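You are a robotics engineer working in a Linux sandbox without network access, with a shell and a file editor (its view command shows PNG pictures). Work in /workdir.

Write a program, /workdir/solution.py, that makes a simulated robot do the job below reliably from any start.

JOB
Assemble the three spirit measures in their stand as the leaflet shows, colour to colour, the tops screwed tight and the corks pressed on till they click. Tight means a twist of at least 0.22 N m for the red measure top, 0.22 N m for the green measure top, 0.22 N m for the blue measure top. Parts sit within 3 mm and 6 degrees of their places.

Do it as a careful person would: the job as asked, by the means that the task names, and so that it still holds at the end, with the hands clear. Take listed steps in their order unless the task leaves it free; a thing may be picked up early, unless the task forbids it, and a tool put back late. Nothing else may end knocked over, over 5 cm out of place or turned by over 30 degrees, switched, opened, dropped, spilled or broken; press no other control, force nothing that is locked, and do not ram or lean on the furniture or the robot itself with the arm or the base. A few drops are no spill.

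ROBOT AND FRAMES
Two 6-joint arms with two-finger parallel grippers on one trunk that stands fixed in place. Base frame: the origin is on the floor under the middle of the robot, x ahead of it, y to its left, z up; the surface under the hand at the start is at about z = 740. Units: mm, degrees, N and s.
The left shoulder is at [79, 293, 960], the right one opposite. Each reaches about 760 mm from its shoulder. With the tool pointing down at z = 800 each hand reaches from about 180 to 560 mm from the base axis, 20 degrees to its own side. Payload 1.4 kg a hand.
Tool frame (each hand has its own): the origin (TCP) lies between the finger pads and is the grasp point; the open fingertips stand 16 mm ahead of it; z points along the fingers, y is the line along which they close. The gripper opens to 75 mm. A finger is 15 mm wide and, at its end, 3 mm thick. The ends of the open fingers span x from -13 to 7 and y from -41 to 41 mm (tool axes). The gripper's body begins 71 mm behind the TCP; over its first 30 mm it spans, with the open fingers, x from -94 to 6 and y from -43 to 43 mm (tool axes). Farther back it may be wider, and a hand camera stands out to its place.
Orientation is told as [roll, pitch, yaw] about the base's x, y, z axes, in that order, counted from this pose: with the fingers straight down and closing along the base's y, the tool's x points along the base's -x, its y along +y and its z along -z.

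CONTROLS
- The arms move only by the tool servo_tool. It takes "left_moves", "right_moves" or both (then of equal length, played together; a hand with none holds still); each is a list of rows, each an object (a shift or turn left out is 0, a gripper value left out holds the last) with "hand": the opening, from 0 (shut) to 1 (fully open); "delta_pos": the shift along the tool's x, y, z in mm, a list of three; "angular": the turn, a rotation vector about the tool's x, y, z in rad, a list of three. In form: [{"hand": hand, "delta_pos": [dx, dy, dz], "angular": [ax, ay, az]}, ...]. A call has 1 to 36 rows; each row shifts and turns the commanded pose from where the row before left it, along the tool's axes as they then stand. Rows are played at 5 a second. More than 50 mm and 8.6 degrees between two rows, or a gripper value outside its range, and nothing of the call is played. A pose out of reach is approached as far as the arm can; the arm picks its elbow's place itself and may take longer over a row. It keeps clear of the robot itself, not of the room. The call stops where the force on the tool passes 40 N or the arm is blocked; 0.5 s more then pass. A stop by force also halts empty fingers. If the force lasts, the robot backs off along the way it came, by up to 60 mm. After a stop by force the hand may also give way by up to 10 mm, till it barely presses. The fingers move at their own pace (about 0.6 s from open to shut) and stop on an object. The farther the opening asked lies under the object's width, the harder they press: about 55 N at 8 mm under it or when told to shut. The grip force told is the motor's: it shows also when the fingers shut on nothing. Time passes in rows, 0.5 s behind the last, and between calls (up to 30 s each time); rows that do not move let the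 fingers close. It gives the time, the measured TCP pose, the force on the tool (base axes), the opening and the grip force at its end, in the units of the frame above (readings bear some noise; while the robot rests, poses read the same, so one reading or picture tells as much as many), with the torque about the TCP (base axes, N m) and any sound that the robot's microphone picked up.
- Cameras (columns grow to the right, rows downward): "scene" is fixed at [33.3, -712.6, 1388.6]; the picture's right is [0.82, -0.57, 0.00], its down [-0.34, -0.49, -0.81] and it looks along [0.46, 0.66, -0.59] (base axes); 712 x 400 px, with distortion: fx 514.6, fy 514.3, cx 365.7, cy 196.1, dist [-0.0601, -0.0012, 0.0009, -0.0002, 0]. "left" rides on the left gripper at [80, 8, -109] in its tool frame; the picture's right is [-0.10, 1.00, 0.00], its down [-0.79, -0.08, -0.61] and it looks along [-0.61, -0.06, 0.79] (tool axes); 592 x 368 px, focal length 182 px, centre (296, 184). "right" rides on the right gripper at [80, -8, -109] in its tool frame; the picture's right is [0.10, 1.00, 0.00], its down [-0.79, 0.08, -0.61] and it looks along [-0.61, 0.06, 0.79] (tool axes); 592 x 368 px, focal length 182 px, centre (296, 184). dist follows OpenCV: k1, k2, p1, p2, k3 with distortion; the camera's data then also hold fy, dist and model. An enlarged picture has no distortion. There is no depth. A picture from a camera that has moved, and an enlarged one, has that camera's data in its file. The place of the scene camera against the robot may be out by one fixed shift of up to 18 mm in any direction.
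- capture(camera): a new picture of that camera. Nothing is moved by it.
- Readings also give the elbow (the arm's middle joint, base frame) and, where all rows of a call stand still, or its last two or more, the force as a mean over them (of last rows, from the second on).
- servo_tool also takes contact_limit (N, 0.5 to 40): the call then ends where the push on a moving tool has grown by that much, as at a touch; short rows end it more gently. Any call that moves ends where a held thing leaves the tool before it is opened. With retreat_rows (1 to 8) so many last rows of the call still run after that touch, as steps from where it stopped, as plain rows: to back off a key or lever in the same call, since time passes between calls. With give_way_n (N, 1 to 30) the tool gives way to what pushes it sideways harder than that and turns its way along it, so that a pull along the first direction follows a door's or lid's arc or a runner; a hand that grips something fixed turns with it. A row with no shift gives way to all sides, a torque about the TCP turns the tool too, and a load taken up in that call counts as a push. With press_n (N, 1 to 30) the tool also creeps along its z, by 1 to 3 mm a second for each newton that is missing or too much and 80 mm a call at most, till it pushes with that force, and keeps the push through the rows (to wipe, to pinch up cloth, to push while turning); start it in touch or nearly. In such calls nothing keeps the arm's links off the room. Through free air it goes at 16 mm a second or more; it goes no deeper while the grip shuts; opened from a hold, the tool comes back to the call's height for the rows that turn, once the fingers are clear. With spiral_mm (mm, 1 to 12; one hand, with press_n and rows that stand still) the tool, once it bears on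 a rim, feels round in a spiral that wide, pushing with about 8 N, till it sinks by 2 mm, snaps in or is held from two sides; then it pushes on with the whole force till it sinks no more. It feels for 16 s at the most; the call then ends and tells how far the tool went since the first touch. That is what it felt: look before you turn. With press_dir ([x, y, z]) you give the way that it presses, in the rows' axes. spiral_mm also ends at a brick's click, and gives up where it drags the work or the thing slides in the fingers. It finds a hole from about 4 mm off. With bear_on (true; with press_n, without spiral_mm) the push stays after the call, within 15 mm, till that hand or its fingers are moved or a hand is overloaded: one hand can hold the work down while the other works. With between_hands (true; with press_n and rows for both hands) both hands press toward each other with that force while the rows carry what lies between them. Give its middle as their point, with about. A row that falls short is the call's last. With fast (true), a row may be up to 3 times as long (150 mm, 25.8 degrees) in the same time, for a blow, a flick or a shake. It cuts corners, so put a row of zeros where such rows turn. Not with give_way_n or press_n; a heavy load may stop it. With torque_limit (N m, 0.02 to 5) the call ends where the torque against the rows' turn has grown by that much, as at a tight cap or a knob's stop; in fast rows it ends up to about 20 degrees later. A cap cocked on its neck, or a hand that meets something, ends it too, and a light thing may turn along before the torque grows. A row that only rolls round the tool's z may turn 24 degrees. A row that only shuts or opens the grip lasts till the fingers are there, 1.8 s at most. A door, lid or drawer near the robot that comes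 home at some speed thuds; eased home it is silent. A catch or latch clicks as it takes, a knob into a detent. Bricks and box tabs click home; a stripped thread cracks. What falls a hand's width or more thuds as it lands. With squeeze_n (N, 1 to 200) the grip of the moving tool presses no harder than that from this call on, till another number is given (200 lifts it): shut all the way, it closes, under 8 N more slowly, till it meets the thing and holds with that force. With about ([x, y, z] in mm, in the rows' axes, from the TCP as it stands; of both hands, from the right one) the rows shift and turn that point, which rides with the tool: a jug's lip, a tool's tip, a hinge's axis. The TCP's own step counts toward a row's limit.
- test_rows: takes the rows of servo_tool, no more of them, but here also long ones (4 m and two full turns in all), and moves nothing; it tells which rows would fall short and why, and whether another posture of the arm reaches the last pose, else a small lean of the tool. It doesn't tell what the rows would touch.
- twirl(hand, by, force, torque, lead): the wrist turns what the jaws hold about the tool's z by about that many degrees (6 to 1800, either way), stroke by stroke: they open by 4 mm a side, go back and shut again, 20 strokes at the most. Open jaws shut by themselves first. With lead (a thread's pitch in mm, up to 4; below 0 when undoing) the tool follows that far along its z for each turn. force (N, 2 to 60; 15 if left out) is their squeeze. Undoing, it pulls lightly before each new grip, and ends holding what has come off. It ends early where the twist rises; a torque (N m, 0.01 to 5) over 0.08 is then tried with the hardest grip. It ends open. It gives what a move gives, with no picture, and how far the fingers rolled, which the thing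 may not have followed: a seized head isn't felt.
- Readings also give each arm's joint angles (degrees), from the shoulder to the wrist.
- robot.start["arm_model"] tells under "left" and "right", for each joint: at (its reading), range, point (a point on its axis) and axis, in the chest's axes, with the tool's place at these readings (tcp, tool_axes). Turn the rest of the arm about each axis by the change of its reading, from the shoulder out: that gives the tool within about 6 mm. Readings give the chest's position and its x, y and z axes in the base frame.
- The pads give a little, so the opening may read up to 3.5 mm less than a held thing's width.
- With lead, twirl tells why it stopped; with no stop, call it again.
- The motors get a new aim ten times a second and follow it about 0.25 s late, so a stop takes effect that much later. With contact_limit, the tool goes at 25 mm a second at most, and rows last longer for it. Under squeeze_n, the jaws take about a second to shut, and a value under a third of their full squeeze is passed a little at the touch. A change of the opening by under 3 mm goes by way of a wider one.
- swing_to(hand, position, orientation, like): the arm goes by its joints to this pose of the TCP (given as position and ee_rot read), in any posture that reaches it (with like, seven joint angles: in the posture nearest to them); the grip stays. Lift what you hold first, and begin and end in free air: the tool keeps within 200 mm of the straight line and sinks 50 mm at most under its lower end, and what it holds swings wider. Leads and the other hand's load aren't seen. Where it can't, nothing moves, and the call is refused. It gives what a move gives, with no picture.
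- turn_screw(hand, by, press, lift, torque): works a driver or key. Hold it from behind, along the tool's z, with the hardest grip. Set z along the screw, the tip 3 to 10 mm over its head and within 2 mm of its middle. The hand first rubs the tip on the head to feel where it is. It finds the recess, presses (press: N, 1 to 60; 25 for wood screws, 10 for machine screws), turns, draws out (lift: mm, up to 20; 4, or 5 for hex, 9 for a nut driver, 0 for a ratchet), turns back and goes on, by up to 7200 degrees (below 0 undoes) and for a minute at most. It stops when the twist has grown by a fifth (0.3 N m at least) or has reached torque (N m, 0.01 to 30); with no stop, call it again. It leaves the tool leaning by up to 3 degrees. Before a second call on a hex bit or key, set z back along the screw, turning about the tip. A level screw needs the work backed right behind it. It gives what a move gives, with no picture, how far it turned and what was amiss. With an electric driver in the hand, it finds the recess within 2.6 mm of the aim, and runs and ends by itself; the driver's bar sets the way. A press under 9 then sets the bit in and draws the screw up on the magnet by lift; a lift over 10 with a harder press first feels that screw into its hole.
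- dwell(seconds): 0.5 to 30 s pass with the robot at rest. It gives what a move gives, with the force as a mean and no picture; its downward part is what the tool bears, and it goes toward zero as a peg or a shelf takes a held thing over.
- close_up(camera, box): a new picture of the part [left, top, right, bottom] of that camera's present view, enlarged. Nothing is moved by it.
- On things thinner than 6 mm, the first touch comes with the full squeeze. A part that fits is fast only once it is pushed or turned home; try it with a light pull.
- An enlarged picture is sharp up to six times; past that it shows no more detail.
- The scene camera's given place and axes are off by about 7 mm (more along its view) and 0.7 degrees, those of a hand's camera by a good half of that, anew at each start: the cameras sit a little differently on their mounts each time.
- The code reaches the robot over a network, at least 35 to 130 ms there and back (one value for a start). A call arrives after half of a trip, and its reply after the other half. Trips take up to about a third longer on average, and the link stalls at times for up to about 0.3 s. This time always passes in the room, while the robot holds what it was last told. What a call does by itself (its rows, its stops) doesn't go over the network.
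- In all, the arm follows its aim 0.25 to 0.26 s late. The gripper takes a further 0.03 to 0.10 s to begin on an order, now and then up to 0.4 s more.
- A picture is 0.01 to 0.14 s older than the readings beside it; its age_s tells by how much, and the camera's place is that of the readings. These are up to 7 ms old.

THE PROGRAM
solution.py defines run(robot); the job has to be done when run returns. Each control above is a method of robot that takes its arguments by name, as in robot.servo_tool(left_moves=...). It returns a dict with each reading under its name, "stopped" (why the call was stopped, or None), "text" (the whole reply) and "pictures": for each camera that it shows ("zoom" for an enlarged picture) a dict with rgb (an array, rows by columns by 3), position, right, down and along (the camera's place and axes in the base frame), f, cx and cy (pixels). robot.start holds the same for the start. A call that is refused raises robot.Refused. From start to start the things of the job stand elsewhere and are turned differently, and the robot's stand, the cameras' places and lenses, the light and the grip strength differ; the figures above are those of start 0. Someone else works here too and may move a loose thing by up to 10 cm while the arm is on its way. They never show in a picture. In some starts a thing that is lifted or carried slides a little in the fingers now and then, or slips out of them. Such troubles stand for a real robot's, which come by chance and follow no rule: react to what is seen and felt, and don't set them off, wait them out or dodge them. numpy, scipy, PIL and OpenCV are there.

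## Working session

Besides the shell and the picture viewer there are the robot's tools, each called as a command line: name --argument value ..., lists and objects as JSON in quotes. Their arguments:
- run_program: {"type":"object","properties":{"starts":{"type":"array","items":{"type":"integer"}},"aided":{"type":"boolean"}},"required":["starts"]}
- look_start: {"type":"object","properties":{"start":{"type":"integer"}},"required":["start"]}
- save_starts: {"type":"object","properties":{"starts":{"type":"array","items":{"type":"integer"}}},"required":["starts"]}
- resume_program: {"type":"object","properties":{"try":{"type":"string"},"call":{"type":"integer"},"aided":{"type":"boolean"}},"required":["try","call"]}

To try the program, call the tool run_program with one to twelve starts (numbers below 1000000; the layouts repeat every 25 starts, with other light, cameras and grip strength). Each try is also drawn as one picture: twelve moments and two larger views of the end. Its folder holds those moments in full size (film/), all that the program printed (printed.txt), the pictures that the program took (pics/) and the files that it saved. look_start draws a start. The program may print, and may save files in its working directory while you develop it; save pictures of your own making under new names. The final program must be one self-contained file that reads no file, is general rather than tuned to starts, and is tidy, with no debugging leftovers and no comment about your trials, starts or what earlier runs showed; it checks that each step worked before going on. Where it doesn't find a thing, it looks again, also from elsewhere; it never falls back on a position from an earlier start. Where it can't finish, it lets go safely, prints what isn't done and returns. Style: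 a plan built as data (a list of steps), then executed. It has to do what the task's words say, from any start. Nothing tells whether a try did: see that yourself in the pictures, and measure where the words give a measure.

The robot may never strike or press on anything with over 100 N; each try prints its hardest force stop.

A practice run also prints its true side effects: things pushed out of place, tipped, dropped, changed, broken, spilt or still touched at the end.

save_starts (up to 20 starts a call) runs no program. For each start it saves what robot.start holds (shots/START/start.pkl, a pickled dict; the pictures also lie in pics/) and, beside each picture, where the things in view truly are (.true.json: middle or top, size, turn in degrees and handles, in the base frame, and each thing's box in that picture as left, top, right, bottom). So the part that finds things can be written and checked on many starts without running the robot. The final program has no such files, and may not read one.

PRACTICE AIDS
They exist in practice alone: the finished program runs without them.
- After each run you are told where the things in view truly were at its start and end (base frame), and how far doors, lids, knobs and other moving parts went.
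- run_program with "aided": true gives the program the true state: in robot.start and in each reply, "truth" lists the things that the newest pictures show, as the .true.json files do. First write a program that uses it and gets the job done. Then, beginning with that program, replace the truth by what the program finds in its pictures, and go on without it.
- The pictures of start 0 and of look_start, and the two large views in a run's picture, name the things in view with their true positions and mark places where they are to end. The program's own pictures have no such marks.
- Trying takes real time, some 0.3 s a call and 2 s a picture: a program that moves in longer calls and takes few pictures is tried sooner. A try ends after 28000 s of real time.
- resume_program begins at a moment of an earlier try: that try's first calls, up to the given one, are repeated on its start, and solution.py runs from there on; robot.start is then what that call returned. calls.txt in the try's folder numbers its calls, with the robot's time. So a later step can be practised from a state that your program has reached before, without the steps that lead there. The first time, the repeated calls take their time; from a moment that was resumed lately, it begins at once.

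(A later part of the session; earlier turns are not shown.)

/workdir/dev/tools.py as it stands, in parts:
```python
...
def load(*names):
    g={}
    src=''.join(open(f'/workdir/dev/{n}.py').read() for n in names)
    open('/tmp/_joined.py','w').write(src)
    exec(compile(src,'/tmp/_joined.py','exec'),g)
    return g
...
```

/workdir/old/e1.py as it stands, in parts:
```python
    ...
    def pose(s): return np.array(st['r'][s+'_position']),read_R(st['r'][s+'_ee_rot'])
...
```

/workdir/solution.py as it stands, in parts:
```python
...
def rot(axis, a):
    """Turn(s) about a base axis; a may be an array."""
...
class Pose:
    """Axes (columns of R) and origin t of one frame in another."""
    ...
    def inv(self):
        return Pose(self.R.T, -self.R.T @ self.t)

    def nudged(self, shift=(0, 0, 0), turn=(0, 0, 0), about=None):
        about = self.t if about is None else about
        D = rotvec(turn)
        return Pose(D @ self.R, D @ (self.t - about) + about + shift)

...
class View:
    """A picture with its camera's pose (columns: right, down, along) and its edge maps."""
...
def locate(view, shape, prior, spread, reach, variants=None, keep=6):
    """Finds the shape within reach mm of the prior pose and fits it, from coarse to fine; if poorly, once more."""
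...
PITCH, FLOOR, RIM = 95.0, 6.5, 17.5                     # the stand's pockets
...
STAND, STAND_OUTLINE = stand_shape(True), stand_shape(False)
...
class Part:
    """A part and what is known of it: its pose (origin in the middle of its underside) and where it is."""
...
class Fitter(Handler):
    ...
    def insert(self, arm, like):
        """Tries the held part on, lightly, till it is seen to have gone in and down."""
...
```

View /workdir/pics/ev.png

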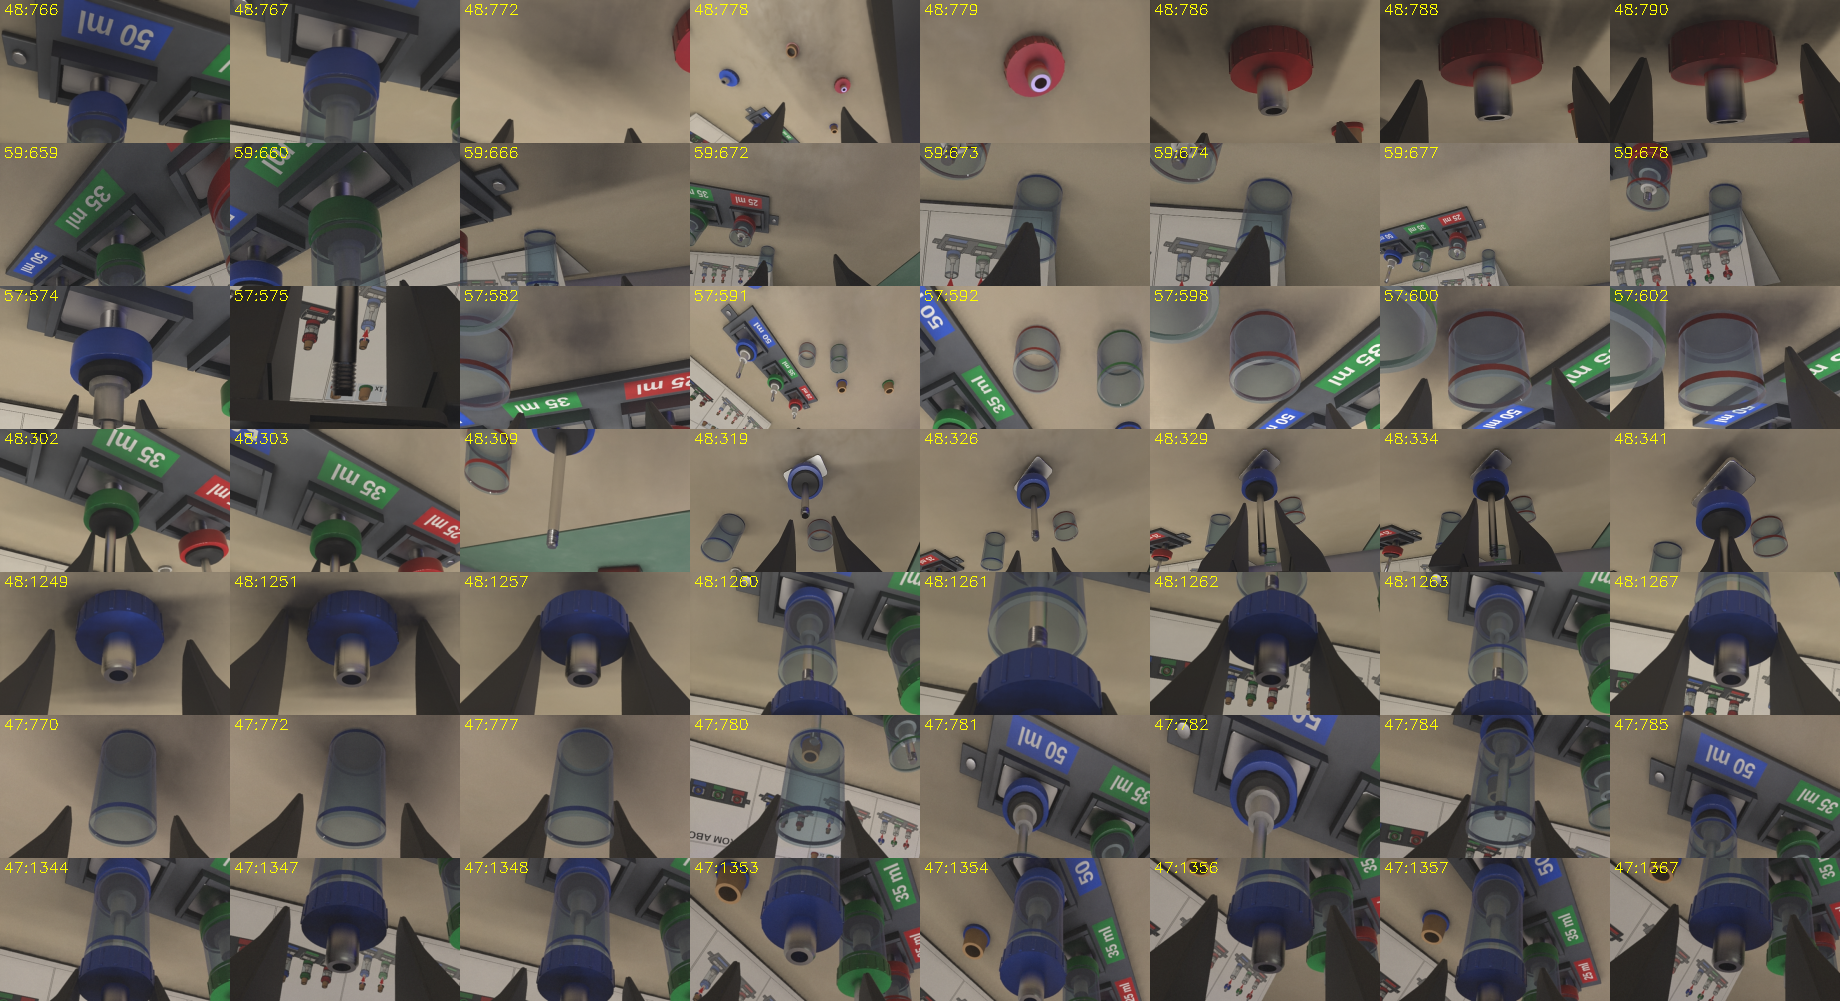

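run_program --starts '[69,76,77,78,80,81,85,86,88,90,92,93]'

```text
start 69: the program ran to its end; ended at 1801 s after 1189 calls; force stops 0; side effects: none; picture: runs/036_start69/film.png
truly, at the start (base frame, mm): red measure body middle [706.0, 215.0, 781.0], turned -151.0 degrees; valve spool middle [648.0, -212.0, 750.0], turned -109.0 degrees; short sight glass middle [458.0, 111.0, 758.0], turned -101.0 degrees; green measure body middle [437.0, 21.0, 788.0], turned -120.0 degrees; valve spool middle [572.0, 87.0, 750.0], turned -93.0 degrees; medium sight glass middle [370.0, 190.0, 764.0], turned 82.0 degrees; blue measure body middle [436.0, -115.0, 797.0], turned 112.0 degrees; valve spool middle [286.0, 0.0, 750.0], turned -46.0 degrees; tall sight glass middle [497.0, 231.0, 774.0], turned 2.0 degrees; red measure top middle [640.0, -425.0, 757.0], turned 154.0 degrees; red collared cork middle [325.0, -82.0, 754.0], turned -28.0 degrees; green measure top middle [407.0, -365.0, 757.0], turned 93.0 degrees; green collared cork middle [240.0, -306.0, 754.0], turned -104.0 degrees; blue measure top middle [481.0, -586.0, 757.0], turned -173.0 degrees; blue collared cork middle [627.0, -262.0, 754.0], turned 26.0 degrees; scrap tray middle [510.0, 715.0, 753.0], turned -90.0 degrees
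truly, at the end (base frame, mm): red measure body middle [550.0, -45.0, 789.0], turned 88.0 degrees; valve spool middle [549.0, -235.0, 803.0], turned -79.0 degrees; short sight glass middle [550.0, -45.0, 806.0], turned -127.0 degrees; green measure body middle [550.0, -140.0, 796.0], turned -92.0 degrees; valve spool middle [550.0, -140.0, 803.0], turned -118.0 degrees; medium sight glass middle [550.0, -140.0, 812.0], turned 29.0 degrees; blue measure body middle [549.0, -235.0, 805.0], turned 90.0 degrees; valve spool middle [549.0, -45.0, 803.0], turned -70.0 degrees; tall sight glass middle [549.0, -235.0, 822.0], turned -90.0 degrees; red measure top middle [550.0, -45.0, 841.0], turned 152.0 degrees; red collared cork middle [550.0, -45.0, 852.0], turned -37.0 degrees; green measure top middle [550.0, -140.0, 854.0], turned 102.0 degrees; green collared cork middle [550.0, -140.0, 865.0], turned -6.0 degrees; blue measure top middle [481.0, -586.0, 757.0], turned -173.0 degrees; blue collared cork middle [609.0, -318.0, 754.0], turned 29.0 degrees; scrap tray middle [510.0, 715.0, 753.0], turned -90.0 degrees
Not done: fitting the glass of the blue measure (the blue body is not seen in its place).
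The red top is screwed down with 0.50 N m.
The green top is screwed down with 0.77 N m.
Not done: fitting the top of the blue measure (an earlier step failed).
Not done: screwing the blue top tight (an earlier step failed).
Not done: fitting the cork of the blue measure (an earlier step failed).
Not done: checking the blue measure (an earlier step failed).

start 76: the program ran to its end; ended at 2188 s after 1474 calls; force stops 0; side effects: none; picture: runs/036_start76/film.png
truly, at the start (base frame, mm): red measure body middle [436.0, 82.0, 781.0], turned 105.0 degrees; valve spool middle [433.0, -92.0, 750.0], turned -118.0 degrees; short sight glass middle [606.0, 101.0, 758.0], turned -113.0 degrees; green measure body middle [415.0, 277.0, 788.0], turned -13.0 degrees; valve spool middle [614.0, 18.0, 750.0], turned 90.0 degrees; medium sight glass middle [370.0, -225.0, 764.0], turned -32.0 degrees; blue measure body middle [341.0, 75.0, 797.0], turned -98.0 degrees; valve spool middle [643.0, -363.0, 750.0], turned -39.0 degrees; tall sight glass middle [773.0, 243.0, 774.0], turned 36.0 degrees; red measure top middle [398.0, -315.0, 757.0], turned -105.0 degrees; red collared cork middle [645.0, -435.0, 754.0], turned 134.0 degrees; green measure top middle [478.0, -285.0, 757.0], turned 8.0 degrees; green collared cork middle [423.0, -397.0, 754.0], turned 167.0 degrees; blue measure top middle [556.0, -354.0, 757.0], turned -158.0 degrees; blue collared cork middle [636.0, -133.0, 754.0], turned -61.0 degrees; pink pane middle [424.0, -878.0, 750.0], turned -54.0 degrees
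truly, at the end (base frame, mm): red measure body middle [550.0, 5.0, 789.0], turned 89.0 degrees; valve spool middle [549.0, -90.0, 803.0], turned -127.0 degrees; short sight glass middle [550.0, 4.0, 806.0], turned -174.0 degrees; green measure body middle [550.0, -90.0, 796.0], turned -92.0 degrees; valve spool middle [549.0, 5.0, 803.0], turned 11.0 degrees; medium sight glass middle [550.0, -90.0, 812.0], turned -40.0 degrees; blue measure body middle [550.0, -185.0, 805.0], turned -92.0 degrees; valve spool middle [550.0, -185.0, 803.0], turned -30.0 degrees; tall sight glass middle [551.0, -185.0, 822.0], turned -23.0 degrees; red measure top middle [550.0, 5.0, 841.0], turned -75.0 degrees; red collared cork middle [550.0, 5.0, 852.0], turned 180.0 degrees; green measure top middle [550.0, -90.0, 854.0], turned -18.0 degrees; green collared cork middle [550.0, -90.0, 865.0], turned -155.0 degrees; blue measure top middle [550.0, -185.0, 873.0], turned -156.0 degrees; blue collared cork middle [550.0, -185.0, 884.0], turned -60.0 degrees
The red top is screwed down with 0.57 N m.
The green top is screwed down with 0.49 N m.
The blue top is screwed down with 0.43 N m.
The three measures are assembled.

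start 77: the program ran to its end; ended at 2212 s after 1480 calls; force stops 0; side effects: none; picture: runs/036_start77/film.png
truly, at the start (base frame, mm): red measure body middle [649.0, 62.0, 781.0], turned 50.0 degrees; valve spool middle [661.0, 373.0, 750.0], turned -76.0 degrees; short sight glass middle [620.0, 190.0, 758.0], turned -163.0 degrees; green measure body middle [467.0, 220.0, 788.0], turned 68.0 degrees; valve spool middle [395.0, 138.0, 750.0], turned 53.0 degrees; medium sight glass middle [349.0, -15.0, 764.0], turned 5.0 degrees; blue measure body middle [307.0, 181.0, 797.0], turned 106.0 degrees; valve spool middle [441.0, 302.0, 750.0], turned 65.0 degrees; tall sight glass middle [387.0, 389.0, 774.0], turned -98.0 degrees; red measure top middle [700.0, -357.0, 757.0], turned 121.0 degrees; red collared cork middle [424.0, 52.0, 754.0], turned -50.0 degrees; green measure top middle [567.0, -274.0, 757.0], turned 168.0 degrees; green collared cork middle [425.0, -290.0, 754.0], turned 58.0 degrees; blue measure top middle [429.0, -151.0, 757.0], turned 140.0 degrees; blue collared cork middle [625.0, -128.0, 754.0], turned 66.0 degrees
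truly, at the end (base frame, mm): red measure body middle [550.0, 105.0, 789.0], turned 88.0 degrees; valve spool middle [550.0, -86.0, 803.0], turned -85.0 degrees; short sight glass middle [550.0, 105.0, 806.0], turned -179.0 degrees; green measure body middle [550.0, 10.0, 796.0], turned 88.0 degrees; valve spool middle [549.0, 9.0, 803.0], turned 43.0 degrees; medium sight glass middle [550.0, 9.0, 812.0], turned 17.0 degrees; blue measure body middle [550.0, -85.0, 805.0], turned 88.0 degrees; tall sight glass middle [550.0, -85.0, 822.0], turned 153.0 degrees; red measure top middle [550.0, 105.0, 841.0], turned 134.0 degrees; red collared cork middle [550.0, 105.0, 852.0], turned -36.0 degrees; green measure top middle [550.0, 10.0, 854.0], turned 148.0 degrees; green collared cork middle [550.0, 10.0, 865.0], turned 87.0 degrees; blue measure top middle [550.0, -85.0, 873.0], turned 123.0 degrees; blue collared cork middle [550.0, -85.0, 884.0], turned 29.0 degrees; pink pane middle [424.0, -778.0, 750.0], turned -54.0 degrees
The red top is screwed down with 0.85 N m.
The green top is screwed down with 0.57 N m.
The blue top is screwed down with 0.42 N m.
The three measures are assembled.

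start 78: the program ran to its end; ended at 2103 s after 1416 calls; force stops 0; side effects: none; picture: runs/036_start78/film.png
truly, at the start (base frame, mm): red measure body middle [444.0, 65.0, 781.0], turned 53.0 degrees; valve spool middle [379.0, 123.0, 750.0], turned 97.0 degrees; short sight glass middle [275.0, 171.0, 758.0], turned 120.0 degrees; green measure body middle [496.0, 250.0, 788.0], turned -130.0 degrees; valve spool middle [620.0, -5.0, 750.0], turned 175.0 degrees; medium sight glass middle [480.0, 349.0, 764.0], turned -159.0 degrees; blue measure body middle [687.0, 173.0, 797.0], turned -116.0 degrees; valve spool middle [509.0, -374.0, 750.0], turned -152.0 degrees; tall sight glass middle [440.0, -161.0, 774.0], turned -67.0 degrees; red measure top middle [505.0, -437.0, 757.0], turned -136.0 degrees; red collared cork middle [632.0, -435.0, 754.0], turned 12.0 degrees; green measure top middle [627.0, -328.0, 757.0], turned -83.0 degrees; green collared cork middle [437.0, -491.0, 754.0], turned 40.0 degrees; blue measure top middle [591.0, -603.0, 757.0], turned 132.0 degrees; blue collared cork middle [633.0, -157.0, 754.0], turned -156.0 degrees; scrap tray middle [510.0, 715.0, 753.0], turned -90.0 degrees
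truly, at the end (base frame, mm): red measure body middle [550.0, -45.0, 789.0], turned 88.0 degrees; valve spool middle [550.0, -46.0, 803.0], turned 73.0 degrees; short sight glass middle [550.0, -46.0, 806.0], turned 66.0 degrees; green measure body middle [550.0, -140.0, 796.0], turned -92.0 degrees; valve spool middle [550.0, -140.0, 803.0], turned -178.0 degrees; medium sight glass middle [550.0, -139.0, 812.0], turned 154.0 degrees; blue measure body middle [550.0, -235.0, 805.0], turned 88.0 degrees; valve spool middle [550.0, -235.0, 803.0], turned -71.0 degrees; tall sight glass middle [550.0, -235.0, 822.0], turned -83.0 degrees; red measure top middle [550.0, -45.0, 841.0], turned -100.0 degrees; red collared cork middle [550.0, -45.0, 852.0], turned 57.0 degrees; green measure top middle [550.0, -140.0, 854.0], turned -103.0 degrees; green collared cork middle [550.0, -140.0, 865.0], turned 78.0 degrees; blue measure top middle [550.0, -235.0, 873.0], turned 153.0 degrees; blue collared cork middle [550.0, -235.0, 884.0], turned -163.0 degrees; scrap tray middle [510.0, 715.0, 753.0], turned -90.0 degrees
The red top is screwed down with 0.52 N m.
The green top is screwed down with 0.42 N m.
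The blue top is screwed down with 0.48 N m.
The three measures are assembled.

start 80: the program ran to its end; ended at 2303 s after 1525 calls; force stops 0; side effects: none; picture: runs/036_start80/film.png
truly, at the start (base frame, mm): red measure body middle [503.0, 406.0, 781.0], turned -31.0 degrees; valve spool middle [669.0, 192.0, 750.0], turned 44.0 degrees; short sight glass middle [560.0, 564.0, 758.0], turned -56.0 degrees; green measure body middle [619.0, 384.0, 788.0], turned -98.0 degrees; valve spool middle [404.0, 115.0, 750.0], turned -22.0 degrees; medium sight glass middle [646.0, 280.0, 764.0], turned 134.0 degrees; blue measure body middle [444.0, 202.0, 797.0], turned -97.0 degrees; valve spool middle [656.0, -131.0, 750.0], turned 66.0 degrees; tall sight glass middle [544.0, 259.0, 774.0], turned 70.0 degrees; red measure top middle [521.0, -469.0, 757.0], turned -178.0 degrees; red collared cork middle [490.0, -260.0, 754.0], turned 131.0 degrees; green measure top middle [637.0, 53.0, 757.0], turned -155.0 degrees; green collared cork middle [364.0, 13.0, 754.0], turned -43.0 degrees; blue measure top middle [753.0, -220.0, 757.0], turned -94.0 degrees; blue collared cork middle [516.0, -171.0, 754.0], turned 80.0 degrees; pink pane middle [424.0, -728.0, 750.0], turned -54.0 degrees
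truly, at the end (base frame, mm): red measure body middle [550.0, 155.0, 789.0], turned -92.0 degrees; valve spool middle [550.0, 59.0, 803.0], turned 11.0 degrees; short sight glass middle [550.0, 155.0, 806.0], turned -118.0 degrees; green measure body middle [550.0, 60.0, 796.0], turned -92.0 degrees; valve spool middle [550.0, 154.0, 803.0], turned -18.0 degrees; medium sight glass middle [550.0, 59.0, 812.0], turned 110.0 degrees; blue measure body middle [550.0, -35.0, 805.0], turned -92.0 degrees; valve spool middle [550.0, -34.0, 803.0], turned 71.0 degrees; tall sight glass middle [550.0, -35.0, 822.0], turned 27.0 degrees; red measure top middle [550.0, 155.0, 841.0], turned -74.0 degrees; red collared cork middle [550.0, 155.0, 852.0], turned -169.0 degrees; green measure top middle [550.0, 60.0, 854.0], turned 169.0 degrees; green collared cork middle [550.0, 60.0, 865.0], turned 8.0 degrees; blue measure top middle [550.0, -35.0, 873.0], turned -75.0 degrees; blue collared cork middle [550.0, -35.0, 884.0], turned 98.0 degrees; pink pane middle [424.0, -728.0, 750.0], turned -54.0 degrees
The red top is screwed down with 0.68 N m.
The green top is screwed down with 0.42 N m.
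The blue top is screwed down with 0.90 N m.
The three measures are assembled.

start 81: the program ran to its end; ended at 2247 s after 1519 calls; force stops 0; side effects: none; picture: runs/036_start81/film.png
truly, at the start (base frame, mm): red measure body middle [703.0, 183.0, 781.0], turned 121.0 degrees; valve spool middle [311.0, -116.0, 750.0], turned -18.0 degrees; short sight glass middle [558.0, 249.0, 758.0], turned 56.0 degrees; green measure body middle [481.0, 400.0, 788.0], turned -131.0 degrees; valve spool middle [340.0, -8.0, 750.0], turned -35.0 degrees; medium sight glass middle [434.0, 42.0, 764.0], turned -86.0 degrees; blue measure body middle [303.0, 132.0, 797.0], turned 157.0 degrees; valve spool middle [410.0, 265.0, 750.0], turned -17.0 degrees; tall sight glass middle [409.0, 168.0, 774.0], turned -41.0 degrees; red measure top middle [456.0, -466.0, 757.0], turned 67.0 degrees; red collared cork middle [358.0, -420.0, 754.0], turned -35.0 degrees; green measure top middle [431.0, -167.0, 757.0], turned -131.0 degrees; green collared cork middle [548.0, -285.0, 754.0], turned -16.0 degrees; blue measure top middle [787.0, -454.0, 757.0], turned 109.0 degrees; blue collared cork middle [349.0, -62.0, 754.0], turned 81.0 degrees
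truly, at the end (base frame, mm): red measure body middle [550.0, 55.0, 789.0], turned 88.0 degrees; valve spool middle [550.0, -135.0, 803.0], turned -40.0 degrees; short sight glass middle [549.0, 55.0, 806.0], turned 34.0 degrees; green measure body middle [550.0, -40.0, 796.0], turned -92.0 degrees; valve spool middle [550.0, 55.0, 803.0], turned -3.0 degrees; medium sight glass middle [550.0, -40.0, 812.0], turned -117.0 degrees; blue measure body middle [550.0, -135.0, 805.0], turned 88.0 degrees; valve spool middle [550.0, -40.0, 803.0], turned -49.0 degrees; tall sight glass middle [550.0, -135.0, 822.0], turned 177.0 degrees; red measure top middle [550.0, 55.0, 841.0], turned 114.0 degrees; red collared cork middle [550.0, 55.0, 852.0], turned 26.0 degrees; green measure top middle [550.0, -40.0, 854.0], turned -166.0 degrees; green collared cork middle [550.0, -40.0, 865.0], turned 15.0 degrees; blue measure top middle [550.0, -135.0, 873.0], turned 93.0 degrees; blue collared cork middle [550.0, -135.0, 884.0], turned 60.0 degrees
The red top is screwed down with 0.49 N m.
The green top is screwed down with 0.52 N m.
The blue top is screwed down with 0.50 N m.
The three measures are assembled.

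start 85: the program ran to its end; ended at 2243 s after 1468 calls; force stops 0; side effects: none; picture: runs/036_start85/film.png
truly, at the start (base frame, mm): red measure body middle [671.0, 274.0, 781.0], turned -31.0 degrees; valve spool middle [459.0, -273.0, 750.0], turned 16.0 degrees; short sight glass middle [259.0, -38.0, 758.0], turned 175.0 degrees; green measure body middle [397.0, 167.0, 788.0], turned -147.0 degrees; valve spool middle [452.0, -220.0, 750.0], turned 132.0 degrees; medium sight glass middle [438.0, -37.0, 764.0], turned -79.0 degrees; blue measure body middle [448.0, 309.0, 797.0], turned -39.0 degrees; valve spool middle [382.0, 31.0, 750.0], turned 152.0 degrees; tall sight glass middle [649.0, 78.0, 774.0], turned -59.0 degrees; red measure top middle [614.0, -337.0, 757.0], turned 102.0 degrees; red collared cork middle [466.0, -140.0, 754.0], turned 52.0 degrees; green measure top middle [421.0, -412.0, 757.0], turned 11.0 degrees; green collared cork middle [341.0, -182.0, 754.0], turned 120.0 degrees; blue measure top middle [646.0, -80.0, 757.0], turned -17.0 degrees; blue collared cork middle [656.0, -151.0, 754.0], turned -35.0 degrees
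truly, at the end (base frame, mm): red measure body middle [550.0, 5.0, 789.0], turned -91.0 degrees; valve spool middle [551.0, -185.0, 803.0], turned 28.0 degrees; short sight glass middle [550.0, 5.0, 806.0], turned -142.0 degrees; green measure body middle [550.0, -90.0, 796.0], turned 88.0 degrees; valve spool middle [550.0, -90.0, 803.0], turned 152.0 degrees; medium sight glass middle [550.0, -90.0, 812.0], turned -115.0 degrees; blue measure body middle [550.0, -185.0, 805.0], turned -92.0 degrees; valve spool middle [550.0, 5.0, 803.0], turned 126.0 degrees; tall sight glass middle [551.0, -185.0, 822.0], turned -106.0 degrees; red measure top middle [550.0, 5.0, 841.0], turned 126.0 degrees; red collared cork middle [550.0, 5.0, 852.0], turned 82.0 degrees; green measure top middle [550.0, -90.0, 854.0], turned 24.0 degrees; green collared cork middle [550.0, -90.0, 865.0], turned 121.0 degrees; blue measure top middle [550.0, -185.0, 873.0], turned -80.0 degrees; blue collared cork middle [550.0, -185.0, 884.0], turned -80.0 degrees
The red top is screwed down with 0.48 N m.
The green top is screwed down with 0.66 N m.
The blue top is screwed down with 0.48 N m.
The three measures are assembled.

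start 86: the program ran to its end; ended at 2419 s after 1630 calls; force stops 0; side effects: none; picture: runs/036_start86/film.png
truly, at the start (base frame, mm): red measure body middle [605.0, 421.0, 781.0], turned 36.0 degrees; valve spool middle [548.0, 73.0, 750.0], turned -71.0 degrees; short sight glass middle [467.0, 380.0, 758.0], turned -89.0 degrees; green measure body middle [437.0, 228.0, 788.0], turned 4.0 degrees; valve spool middle [460.0, -329.0, 750.0], turned -100.0 degrees; medium sight glass middle [680.0, -34.0, 764.0], turned -65.0 degrees; blue measure body middle [465.0, 68.0, 797.0], turned 77.0 degrees; valve spool middle [510.0, -426.0, 750.0], turned 107.0 degrees; tall sight glass middle [659.0, 185.0, 774.0], turned 95.0 degrees; red measure top middle [263.0, -190.0, 757.0], turned 91.0 degrees; red collared cork middle [395.0, -279.0, 754.0], turned -43.0 degrees; green measure top middle [688.0, -112.0, 757.0], turned 76.0 degrees; green collared cork middle [508.0, -223.0, 754.0], turned 92.0 degrees; blue measure top middle [417.0, -157.0, 757.0], turned -16.0 degrees; blue collared cork middle [707.0, -512.0, 754.0], turned -71.0 degrees
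truly, at the end (base frame, mm): red measure body middle [600.0, 6.0, 789.0], turned -91.0 degrees; valve spool middle [600.0, 5.0, 803.0], turned -59.0 degrees; short sight glass middle [600.0, 6.0, 806.0], turned -130.0 degrees; green measure body middle [600.0, -90.0, 796.0], turned -92.0 degrees; valve spool middle [600.0, -185.0, 803.0], turned -78.0 degrees; medium sight glass middle [600.0, -90.0, 812.0], turned -74.0 degrees; blue measure body middle [600.0, -185.0, 805.0], turned 88.0 degrees; valve spool middle [600.0, -90.0, 803.0], turned 142.0 degrees; tall sight glass middle [600.0, -185.0, 822.0], turned 24.0 degrees; red measure top middle [600.0, 6.0, 841.0], turned 121.0 degrees; red collared cork middle [600.0, 6.0, 852.0], turned -27.0 degrees; green measure top middle [600.0, -90.0, 854.0], turned 58.0 degrees; green collared cork middle [600.0, -90.0, 865.0], turned 107.0 degrees; blue measure top middle [600.0, -185.0, 873.0], turned -23.0 degrees; blue collared cork middle [600.0, -185.0, 884.0], turned -39.0 degrees
The red top is screwed down with 0.46 N m.
The green top is screwed down with 0.43 N m.
The blue top is screwed down with 0.78 N m.
The three measures are assembled.

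start 88: the program ran to its end; ended at 2073 s after 1421 calls; force stops 0; side effects: none; picture: runs/036_start88/film.png
truly, at the start (base frame, mm): red measure body middle [445.0, -189.0, 781.0], turned -63.0 degrees; valve spool middle [367.0, -202.0, 750.0], turned 101.0 degrees; short sight glass middle [451.0, -43.0, 758.0], turned -176.0 degrees; green measure body middle [380.0, 322.0, 788.0], turned -171.0 degrees; valve spool middle [504.0, 97.0, 750.0], turned -103.0 degrees; medium sight glass middle [399.0, 105.0, 764.0], turned 177.0 degrees; blue measure body middle [286.0, -59.0, 797.0], turned 45.0 degrees; valve spool middle [453.0, -343.0, 750.0], turned -9.0 degrees; tall sight glass middle [539.0, 267.0, 774.0], turned 62.0 degrees; red measure top middle [646.0, -224.0, 757.0], turned 86.0 degrees; red collared cork middle [647.0, -52.0, 754.0], turned 132.0 degrees; green measure top middle [394.0, -363.0, 757.0], turned 113.0 degrees; green collared cork middle [609.0, -383.0, 754.0], turned -174.0 degrees; blue measure top middle [692.0, -471.0, 757.0], turned -142.0 degrees; blue collared cork middle [394.0, -507.0, 754.0], turned 78.0 degrees; scrap tray middle [510.0, 715.0, 753.0], turned -90.0 degrees
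truly, at the end (base frame, mm): red measure body middle [550.0, -45.0, 789.0], turned -92.0 degrees; valve spool middle [550.0, -140.0, 803.0], turned 100.0 degrees; short sight glass middle [550.0, -45.0, 806.0], turned -179.0 degrees; green measure body middle [550.0, -140.0, 796.0], turned 88.0 degrees; valve spool middle [550.0, -45.0, 803.0], turned -120.0 degrees; medium sight glass middle [550.0, -140.0, 812.0], turned 139.0 degrees; blue measure body middle [550.0, -235.0, 805.0], turned -92.0 degrees; valve spool middle [550.0, -235.0, 803.0], turned -4.0 degrees; tall sight glass middle [550.0, -236.0, 822.0], turned -47.0 degrees; red measure top middle [550.0, -45.0, 841.0], turned 72.0 degrees; red collared cork middle [550.0, -45.0, 852.0], turned 155.0 degrees; green measure top middle [550.0, -140.0, 854.0], turned 108.0 degrees; green collared cork middle [550.0, -140.0, 865.0], turned -150.0 degrees; blue measure top middle [550.0, -235.0, 873.0], turned -145.0 degrees; blue collared cork middle [550.0, -235.0, 884.0], turned 116.0 degrees; scrap tray middle [510.0, 715.0, 753.0], turned -90.0 degrees
The red top is screwed down with 0.44 N m.
The green top is screwed down with 0.44 N m.
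The blue top is screwed down with 0.50 N m.
The three measures are assembled.

start 90: the program ran to its end; ended at 2142 s after 1468 calls; force stops 0; side effects: none; picture: runs/036_start90/film.png
truly, at the start (base frame, mm): red measure body middle [276.0, 259.0, 781.0], turned 16.0 degrees; valve spool middle [519.0, -297.0, 750.0], turned -6.0 degrees; short sight glass middle [449.0, 5.0, 758.0], turned 1.0 degrees; green measure body middle [546.0, 322.0, 788.0], turned 96.0 degrees; valve spool middle [468.0, 217.0, 750.0], turned 166.0 degrees; medium sight glass middle [624.0, 60.0, 764.0], turned -174.0 degrees; blue measure body middle [364.0, 31.0, 797.0], turned -173.0 degrees; valve spool middle [634.0, -49.0, 750.0], turned -5.0 degrees; tall sight glass middle [405.0, 160.0, 774.0], turned -80.0 degrees; red measure top middle [538.0, -540.0, 757.0], turned -36.0 degrees; red collared cork middle [569.0, -345.0, 754.0], turned 2.0 degrees; green measure top middle [400.0, -92.0, 757.0], turned 96.0 degrees; green collared cork middle [704.0, -448.0, 754.0], turned -133.0 degrees; blue measure top middle [540.0, -450.0, 757.0], turned 155.0 degrees; blue collared cork middle [468.0, -330.0, 754.0], turned 5.0 degrees; pink pane middle [424.0, -878.0, 750.0], turned -54.0 degrees
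truly, at the end (base frame, mm): red measure body middle [550.0, 5.0, 789.0], turned 89.0 degrees; valve spool middle [550.0, -90.0, 803.0], turned 6.0 degrees; short sight glass middle [550.0, 5.0, 806.0], turned -18.0 degrees; green measure body middle [550.0, -90.0, 796.0], turned 88.0 degrees; valve spool middle [550.0, 4.0, 803.0], turned -170.0 degrees; medium sight glass middle [550.0, -90.0, 812.0], turned -163.0 degrees; blue measure body middle [550.0, -185.0, 805.0], turned 88.0 degrees; valve spool middle [549.0, -185.0, 803.0], turned -17.0 degrees; tall sight glass middle [550.0, -185.0, 822.0], turned -131.0 degrees; red measure top middle [550.0, 5.0, 841.0], turned -3.0 degrees; red collared cork middle [550.0, 5.0, 852.0], turned 38.0 degrees; green measure top middle [550.0, -90.0, 854.0], turned 81.0 degrees; green collared cork middle [550.0, -90.0, 865.0], turned -105.0 degrees; blue measure top middle [550.0, -185.0, 873.0], turned -174.0 degrees; blue collared cork middle [550.0, -185.0, 884.0], turned 26.0 degrees
The red top is screwed down with 0.90 N m.
The green top is screwed down with 0.46 N m.
The blue top is screwed down with 0.61 N m.
The three measures are assembled.

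start 92: the program ran to its end; ended at 2237 s after 1530 calls; force stops 0; side effects: none; picture: runs/036_start92/film.png
truly, at the start (base frame, mm): red measure body middle [391.0, 487.0, 781.0], turned 44.0 degrees; valve spool middle [420.0, -106.0, 750.0], turned -147.0 degrees; short sight glass middle [588.0, 448.0, 758.0], turned 147.0 degrees; green measure body middle [527.0, 364.0, 788.0], turned -56.0 degrees; valve spool middle [452.0, -285.0, 750.0], turned 154.0 degrees; medium sight glass middle [342.0, 71.0, 764.0], turned 32.0 degrees; blue measure body middle [574.0, 227.0, 797.0], turned 22.0 degrees; valve spool middle [490.0, 222.0, 750.0], turned 51.0 degrees; tall sight glass middle [431.0, 240.0, 774.0], turned 114.0 degrees; red measure top middle [588.0, -398.0, 757.0], turned -14.0 degrees; red collared cork middle [361.0, -439.0, 754.0], turned 36.0 degrees; green measure top middle [246.0, -147.0, 757.0], turned -36.0 degrees; green collared cork middle [438.0, -56.0, 754.0], turned -1.0 degrees; blue measure top middle [398.0, -187.0, 757.0], turned 164.0 degrees; blue collared cork middle [539.0, -324.0, 754.0], turned 29.0 degrees; pink pane middle [424.0, -778.0, 750.0], turned -54.0 degrees
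truly, at the end (base frame, mm): red measure body middle [550.0, 105.0, 789.0], turned 89.0 degrees; valve spool middle [550.0, 11.0, 803.0], turned 179.0 degrees; short sight glass middle [550.0, 106.0, 806.0], turned 108.0 degrees; green measure body middle [550.0, 11.0, 796.0], turned -91.0 degrees; valve spool middle [550.0, -85.0, 803.0], turned 175.0 degrees; medium sight glass middle [550.0, 11.0, 812.0], turned 14.0 degrees; blue measure body middle [550.0, -85.0, 805.0], turned 88.0 degrees; valve spool middle [550.0, 105.0, 803.0], turned 79.0 degrees; tall sight glass middle [550.0, -85.0, 822.0], turned 96.0 degrees; red measure top middle [550.0, 105.0, 841.0], turned -47.0 degrees; red collared cork middle [550.0, 105.0, 852.0], turned 96.0 degrees; green measure top middle [550.0, 11.0, 854.0], turned 90.0 degrees; green collared cork middle [550.0, 11.0, 865.0], turned 14.0 degrees; blue measure top middle [550.0, -85.0, 873.0], turned 151.0 degrees; blue collared cork middle [550.0, -85.0, 884.0], turned 51.0 degrees; pink pane middle [424.0, -778.0, 750.0], turned -54.0 degrees
The red top is screwed down with 0.58 N m.
The green top is screwed down with 0.83 N m.
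The blue top is screwed down with 0.54 N m.
The three measures are assembled.

start 93: the program ran to its end; ended at 2211 s after 1540 calls; force stops 0; side effects: none; picture: runs/036_start93/film.png
truly, at the start (base frame, mm): red measure body middle [558.0, 138.0, 781.0], turned -97.0 degrees; valve spool middle [460.0, 106.0, 750.0], turned -164.0 degrees; short sight glass middle [501.0, 244.0, 758.0], turned -84.0 degrees; green measure body middle [542.0, 412.0, 788.0], turned -68.0 degrees; valve spool middle [467.0, -68.0, 750.0], turned -73.0 degrees; medium sight glass middle [433.0, 46.0, 764.0], turned 172.0 degrees; blue measure body middle [652.0, 57.0, 797.0], turned 159.0 degrees; valve spool middle [315.0, 115.0, 750.0], turned -76.0 degrees; tall sight glass middle [361.0, -89.0, 774.0], turned 32.0 degrees; red measure top middle [550.0, -436.0, 757.0], turned 88.0 degrees; red collared cork middle [665.0, -138.0, 754.0], turned -89.0 degrees; green measure top middle [627.0, -354.0, 757.0], turned 167.0 degrees; green collared cork middle [499.0, -312.0, 754.0], turned -147.0 degrees; blue measure top middle [437.0, -182.0, 757.0], turned 78.0 degrees; blue collared cork middle [431.0, -399.0, 754.0], turned -63.0 degrees
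truly, at the end (base frame, mm): red measure body middle [550.0, 5.0, 789.0], turned -92.0 degrees; valve spool middle [550.0, -90.0, 803.0], turned -150.0 degrees; short sight glass middle [550.0, 5.0, 806.0], turned -120.0 degrees; green measure body middle [550.0, -90.0, 796.0], turned -92.0 degrees; valve spool middle [550.0, -185.0, 803.0], turned -43.0 degrees; medium sight glass middle [550.0, -90.0, 812.0], turned 146.0 degrees; blue measure body middle [550.0, -185.0, 805.0], turned 88.0 degrees; valve spool middle [550.0, 5.0, 803.0], turned -63.0 degrees; tall sight glass middle [550.0, -185.0, 822.0], turned 7.0 degrees; red measure top middle [550.0, 5.0, 841.0], turned 138.0 degrees; red collared cork middle [550.0, 5.0, 852.0], turned -106.0 degrees; green measure top middle [550.0, -90.0, 854.0], turned 156.0 degrees; green collared cork middle [550.0, -90.0, 865.0], turned -124.0 degrees; blue measure top middle [550.0, -185.0, 873.0], turned 60.0 degrees; blue collared cork middle [550.0, -185.0, 884.0], turned -32.0 degrees; scrap tray middle [510.0, 765.0, 753.0], turned -90.0 degrees
The red top is screwed down with 0.60 N m.
The green top is screwed down with 0.49 N m.
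The blue top is screwed down with 0.49 N m.
The three measures are assembled.
```

```bash
cd /workdir; python3 - <<'E'
import json,glob,os,numpy as np,cv2
d='runs/036_start69'
rows=sorted((int(os.path.basename(f).split('_')[0]),json.load(open(f))) for f in glob.glob(d+'/pics/*_zoom.json'))
sel=[(n,j) for n,j in rows if 600<n<800]
print([(n,int(j['f']),[int(v) for v in j['position']]) for n,j in sel])
E
head -c 600 runs/036_start69/pics/$(ls runs/036_start69/pics | grep zoom.json | head -1)
```

```text
[(604, 642, [409, 246, 928]), (607, 648, [242, 109, 913]), (615, 624, [241, 112, 900]), (622, 596, [225, -79, 913]), (625, 591, [225, -77, 885]), (627, 570, [227, -77, 877]), (631, 575, [227, -77, 909]), (634, 575, [437, -260, 1013]), (635, 636, [437, -260, 1013]), (636, 890, [437, -260, 1013]), (638, 575, [436, -261, 941]), (639, 534, [436, -261, 941]), (640, 824, [436, -261, 941]), (649, 575, [439, -259, 934]), (650, 513, [439, -259, 934]), (651, 785, [439, -259, 934]), (653, 575, [439, -259, 927]), (654, 521, [439, -259, 927]), (655, 795, [439, -259, 927]), (656, 575, [439, -259, 927]), (657, 521, [439, -259, 927]), (658, 795, [439, -259, 927]), (661, 566, [439, -259, 928]), (662, 521, [439, -259, 928]), (663, 785, [439, -259, 928]), (668, 668, [439, -260, 997]), (669, 580, [439, -260, 997]), (670, 879, [439, -260, 997]), (674, 674, [439, -260, 997]), (675, 586, [439, -260, 997]), (676, 879, [439, -260, 997]), (680, 674, [439, -260, 998]), (681, 586, [439, -260, 998]), (682, 879, [439, -260, 998]), (686, 674, [439, -260, 998]), (687, 586, [439, -260, 998]), (688, 879, [439, -260, 998]), (692, 674, [439, -260, 998]), (693, 586, [439, -260, 998]), (694, 890, [439, -260, 998]), (701, 750, [509, -418, 849]), (703, 845, [512, -420, 817]), (705, 856, [511, -419, 806]), (710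, 845, [510, -419, 833]), (713, 688, [424, -75, 924]), (714, 1095, [424, -75, 924]), (715, 856, [424, -75, 924]), (716, 688, [424, -75, 924]), (721, 856, [424, -70, 900]), (722, 710, [424, -70, 900]), (728, 856, [425, -74, 902]), (729, 710, [425, -74, 902]), (731, 856, [425, -75, 895]), (732, 718, [425, -75, 895]), (733, 845, [425, -75, 895]), (734, 718, [425, -75, 895]), (737, 835, [425, -74, 896]), (738, 710, [425, -74, 896]), (743, 703, [511, -178, 919]), (744, 734, [511, -178, 919]), (746, 867, [511, -179, 877]), (747, 776, [511, -179, 877]), (756, 879, [510, -180, 874]), (757, 785, [510, -180, 874]), (767, 879, [512, -181, 876]), (768, 785, [512, -181, 876]), (779, 856, [511, -177, 876]), (780, 767, [511, -177, 876]), (790, 867, [513, -178, 877]), (791, 767, [513, -178, 877]), (797, 856, [513, -179, 876]), (798, 776, [513, -179, 876])]
{"position": [341.3, 143.4, 1072.9], "right": [0.604, 0.7969, 0.0077], "down": [0.4968, -0.3841, 0.7783], "along": [0.6232, -0.4662, -0.6279], "f": 327.5, "cx": 240.1, "cy": 331.9, "age_s": 0.027}
```

```bash
cd /workdir; python3 - <<'E'
import cv2,numpy as np
d='runs/036_start69/pics/'
L=[636,640,651,655,658,663,661,662,668,669,670,694]
ims=[]
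for n in L:
    im=cv2.imread(d+f'{n:03d}_zoom.png'); im=cv2.resize(im,(444,276),interpolation=cv2.INTER_AREA); cv2.putText(im,str(n),(3,14),0,0.5,(0,255,255),1); ims.append(im)
cv2.imwrite('pics/s69.png',np.vstack([np.hstack(ims[i:i+4]) for i in (0,4,8)]))
E
```

```text
(no output)
```

View /workdir/pics/s69.png

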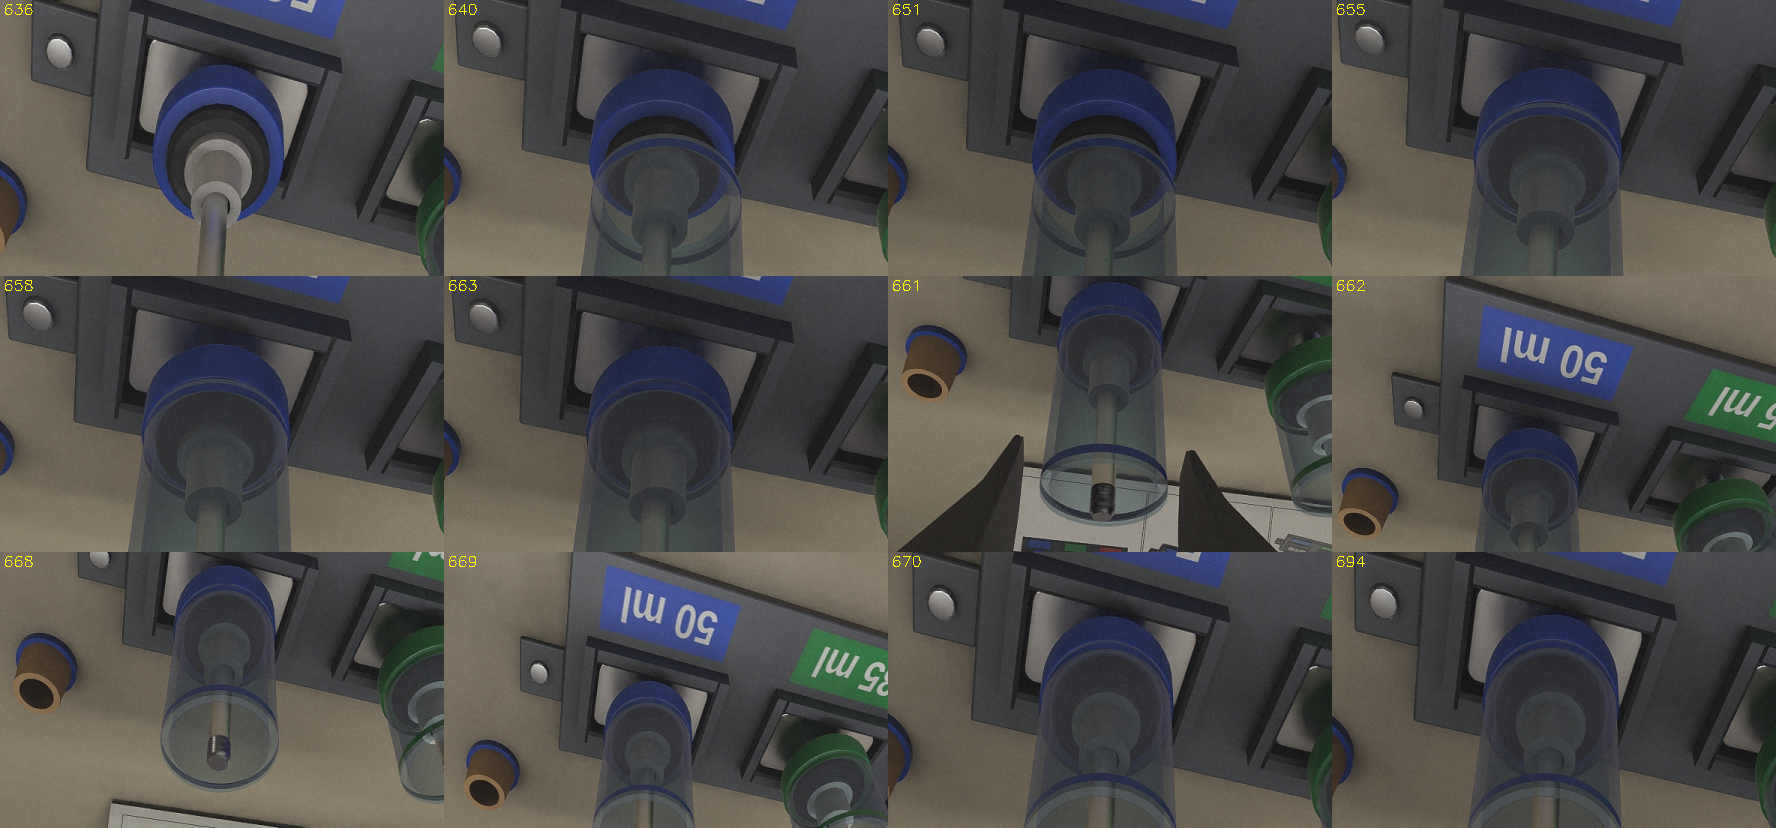

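```bash
cd /workdir; cat > /tmp/t69.py <<'E'
import sys,json,cv2,numpy as np
sys.path.insert(0,'/workdir'); np.set_printoptions(precision=2,suppress=True)
from solution import *
def load(n,d='runs/036_start69/pics/'):
    j=json.load(open(d+f'{n:03d}_zoom.json')); rgb=cv2.imread(d+f'{n:03d}_zoom.png')[...,::-1].copy()
    R=np.c_[j['right'],j['down'],j['along']]; u,_,v=np.linalg.svd(R)
    return View(rgb,Pose(u@v,j['position']),j['f'],j['cx'],j['cy'])
body=Part('body','blue'); glass=Part('glass','blue')
for a,b in ((635,636),(639,640),(650,651),(654,655),(657,658),(662,663),(669,670),(693,694)):
    va,vb=load(a),load(b)
    st=Pose(rot(2,np.radians(-2)),[550,-140,740])
    best=None
    for dx in (-12,0,12):
      for dy in (-12,0,12):
        f=locate(va,STAND,st.nudged([dx,dy,0]),(10,10,6,3,3,3),12)
        best=f if best is None or f.support>best.support else best
    pocket=best.pose*Pose(rot(2,np.pi/2),[0,-PITCH,FLOOR])
    vb.screens=[(STAND,best.pose)]
    out=[]
    for e in (pocket*Pose(rot(2,np.radians(2)),[0,0.7,0]),pocket*Pose(t=[15,0,0]),pocket*Pose(t=[0,0,8])):
        f=locate(vb,body.shape,e,(1.5,1.5,0.02,0.3,0.3,2),3); out.append('%.2f %s'%(f.support,pocket.inv()(f.pose.t)))
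    print(a,b,'stand %.2f'%best.support,'body',out[0],'| wrong places:',out[1:])
E
python3 /tmp/t69.py
python3 - <<'E'
import glob,re,numpy as np
res={}
for f in sorted(glob.glob('runs/02[9]*_start*/out.txt')+glob.glob('runs/03*_start*/out.txt')+glob.glob('runs/019*/out.txt')):
    stage=None
    for l in open(f):
        if l.startswith('FIT'): stage='fit '+('spool' if 'spool' in l else l.split()[2])
        elif l.startswith('SCREW'): stage='screw'
        elif l.startswith('PICK'): stage='pick'
        elif l.startswith('SET'): stage='set'
        elif l.startswith('CHECKPOINT'): stage='inspect' if 'inspect' in l else None
        m=re.match(r'\s+see (.*) sup ([\d.]+)',l); m2=re.match(r'\s+stand sup ([\d.]+)',l)
        if stage and m: res.setdefault((stage,'spool' if 'spool' in m.group(1) else m.group(1).split()[1]),[]).append(float(m.group(2)))
        if stage and m2: res.setdefault((stage,'stand'),[]).append(float(m2.group(1)))
for k,v in sorted(res.items()): print(k,len(v),np.percentile(v,[0,0.5,2,10,50]).round(2))
E
```

```text
635 636 stand 0.23 body 0.37 [-0.83 -2.83 -0.16] | wrong places: ['0.07 [14.35 -1.5  -0.06]', '0.39 [-0.53 -2.89  7.86]']
639 640 stand 0.53 body 0.42 [-0.13  0.7   0.  ] | wrong places: ['0.13 [16.72 -1.38  0.03]', '0.24 [0.23 2.92 7.91]']
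650 651 stand 0.21 body 0.18 [ 0.1  -0.6  -0.04] | wrong places: ['0.08 [15.35  0.13 -0.  ]', '0.32 [-0.72 -0.6   7.99]']
654 655 stand 0.21 body 0.18 [ 0.38 -1.24 -0.01] | wrong places: ['0.10 [17.41  1.21 -0.08]', '0.30 [0.56 1.22 7.98]']
657 658 stand 0.22 body 0.17 [ 0.44 -1.46 -0.01] | wrong places: ['0.08 [15.4  -1.97 -0.01]', '0.30 [0.51 0.89 7.98]']
662 663 stand 0.51 body 0.26 [ 0.11  0.71 -0.  ] | wrong places: ['0.14 [14.96 -1.44  0.04]', '0.26 [-2.56  3.03  7.93]']
669 670 stand 0.23 body 0.19 [-0.27 -0.76 -0.05] | wrong places: ['0.13 [16.32  1.21  0.02]', '0.36 [ 0.57 -1.2   7.94]']
693 694 stand 0.23 body 0.24 [ 0.34  0.84 -0.01] | wrong places: ['0.12 [13.4  -0.62  0.06]', '0.25 [0.6  2.35 7.89]']
('fit body', 'body') 700 [0.1  0.53 0.54 0.57 0.64]
('fit body', 'stand') 697 [0.45 0.49 0.58 0.65 0.75]
('fit cork', 'cork') 554 [0.45 0.49 0.51 0.6  0.71]
('fit cork', 'glass') 10 [0.51 0.51 0.51 0.53 0.55]
('fit cork', 'top') 554 [0.35 0.4  0.46 0.54 0.66]
('fit glass', 'body') 738 [0.21 0.33 0.36 0.4  0.52]
('fit glass', 'glass') 745 [0.39 0.42 0.46 0.58 0.68]
('fit glass', 'stand') 398 [0.32 0.54 0.61 0.65 0.72]
('fit spool', 'body') 633 [0.47 0.49 0.54 0.57 0.65]
('fit spool', 'spool') 633 [0.46 0.51 0.57 0.64 0.75]
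('fit top', 'glass') 647 [0.13 0.17 0.52 0.6  0.68]
('fit top', 'top') 553 [0.53 0.56 0.58 0.62 0.73]
('inspect', 'body') 86 [0.36 0.36 0.38 0.41 0.47]
('inspect', 'cork') 87 [0.56 0.57 0.59 0.64 0.7 ]
('inspect', 'stand') 86 [0.56 0.57 0.59 0.65 0.76]
('inspect', 'top') 87 [0.45 0.45 0.46 0.5  0.56]
('pick', 'body') 577 [0.03 0.29 0.47 0.57 0.67]
('pick', 'cork') 550 [0.02 0.13 0.51 0.59 0.72]
('pick', 'glass') 551 [0.02 0.04 0.39 0.55 0.71]
('pick', 'spool') 561 [0.   0.05 0.48 0.56 0.67]
('pick', 'top') 782 [0.03 0.51 0.55 0.65 0.73]
('screw', 'glass') 1361 [0.46 0.49 0.52 0.56 0.63]
('screw', 'top') 1361 [0.48 0.53 0.55 0.62 0.72]
('set', 'body') 51 [0.19 0.2  0.21 0.52 0.63]
('set', 'cork') 53 [0.41 0.41 0.41 0.52 0.7 ]
('set', 'glass') 43 [0.35 0.35 0.35 0.39 0.66]
('set', 'spool') 41 [0.3  0.33 0.44 0.54 0.64]
('set', 'top') 194 [0.15 0.16 0.54 0.6  0.72]
```

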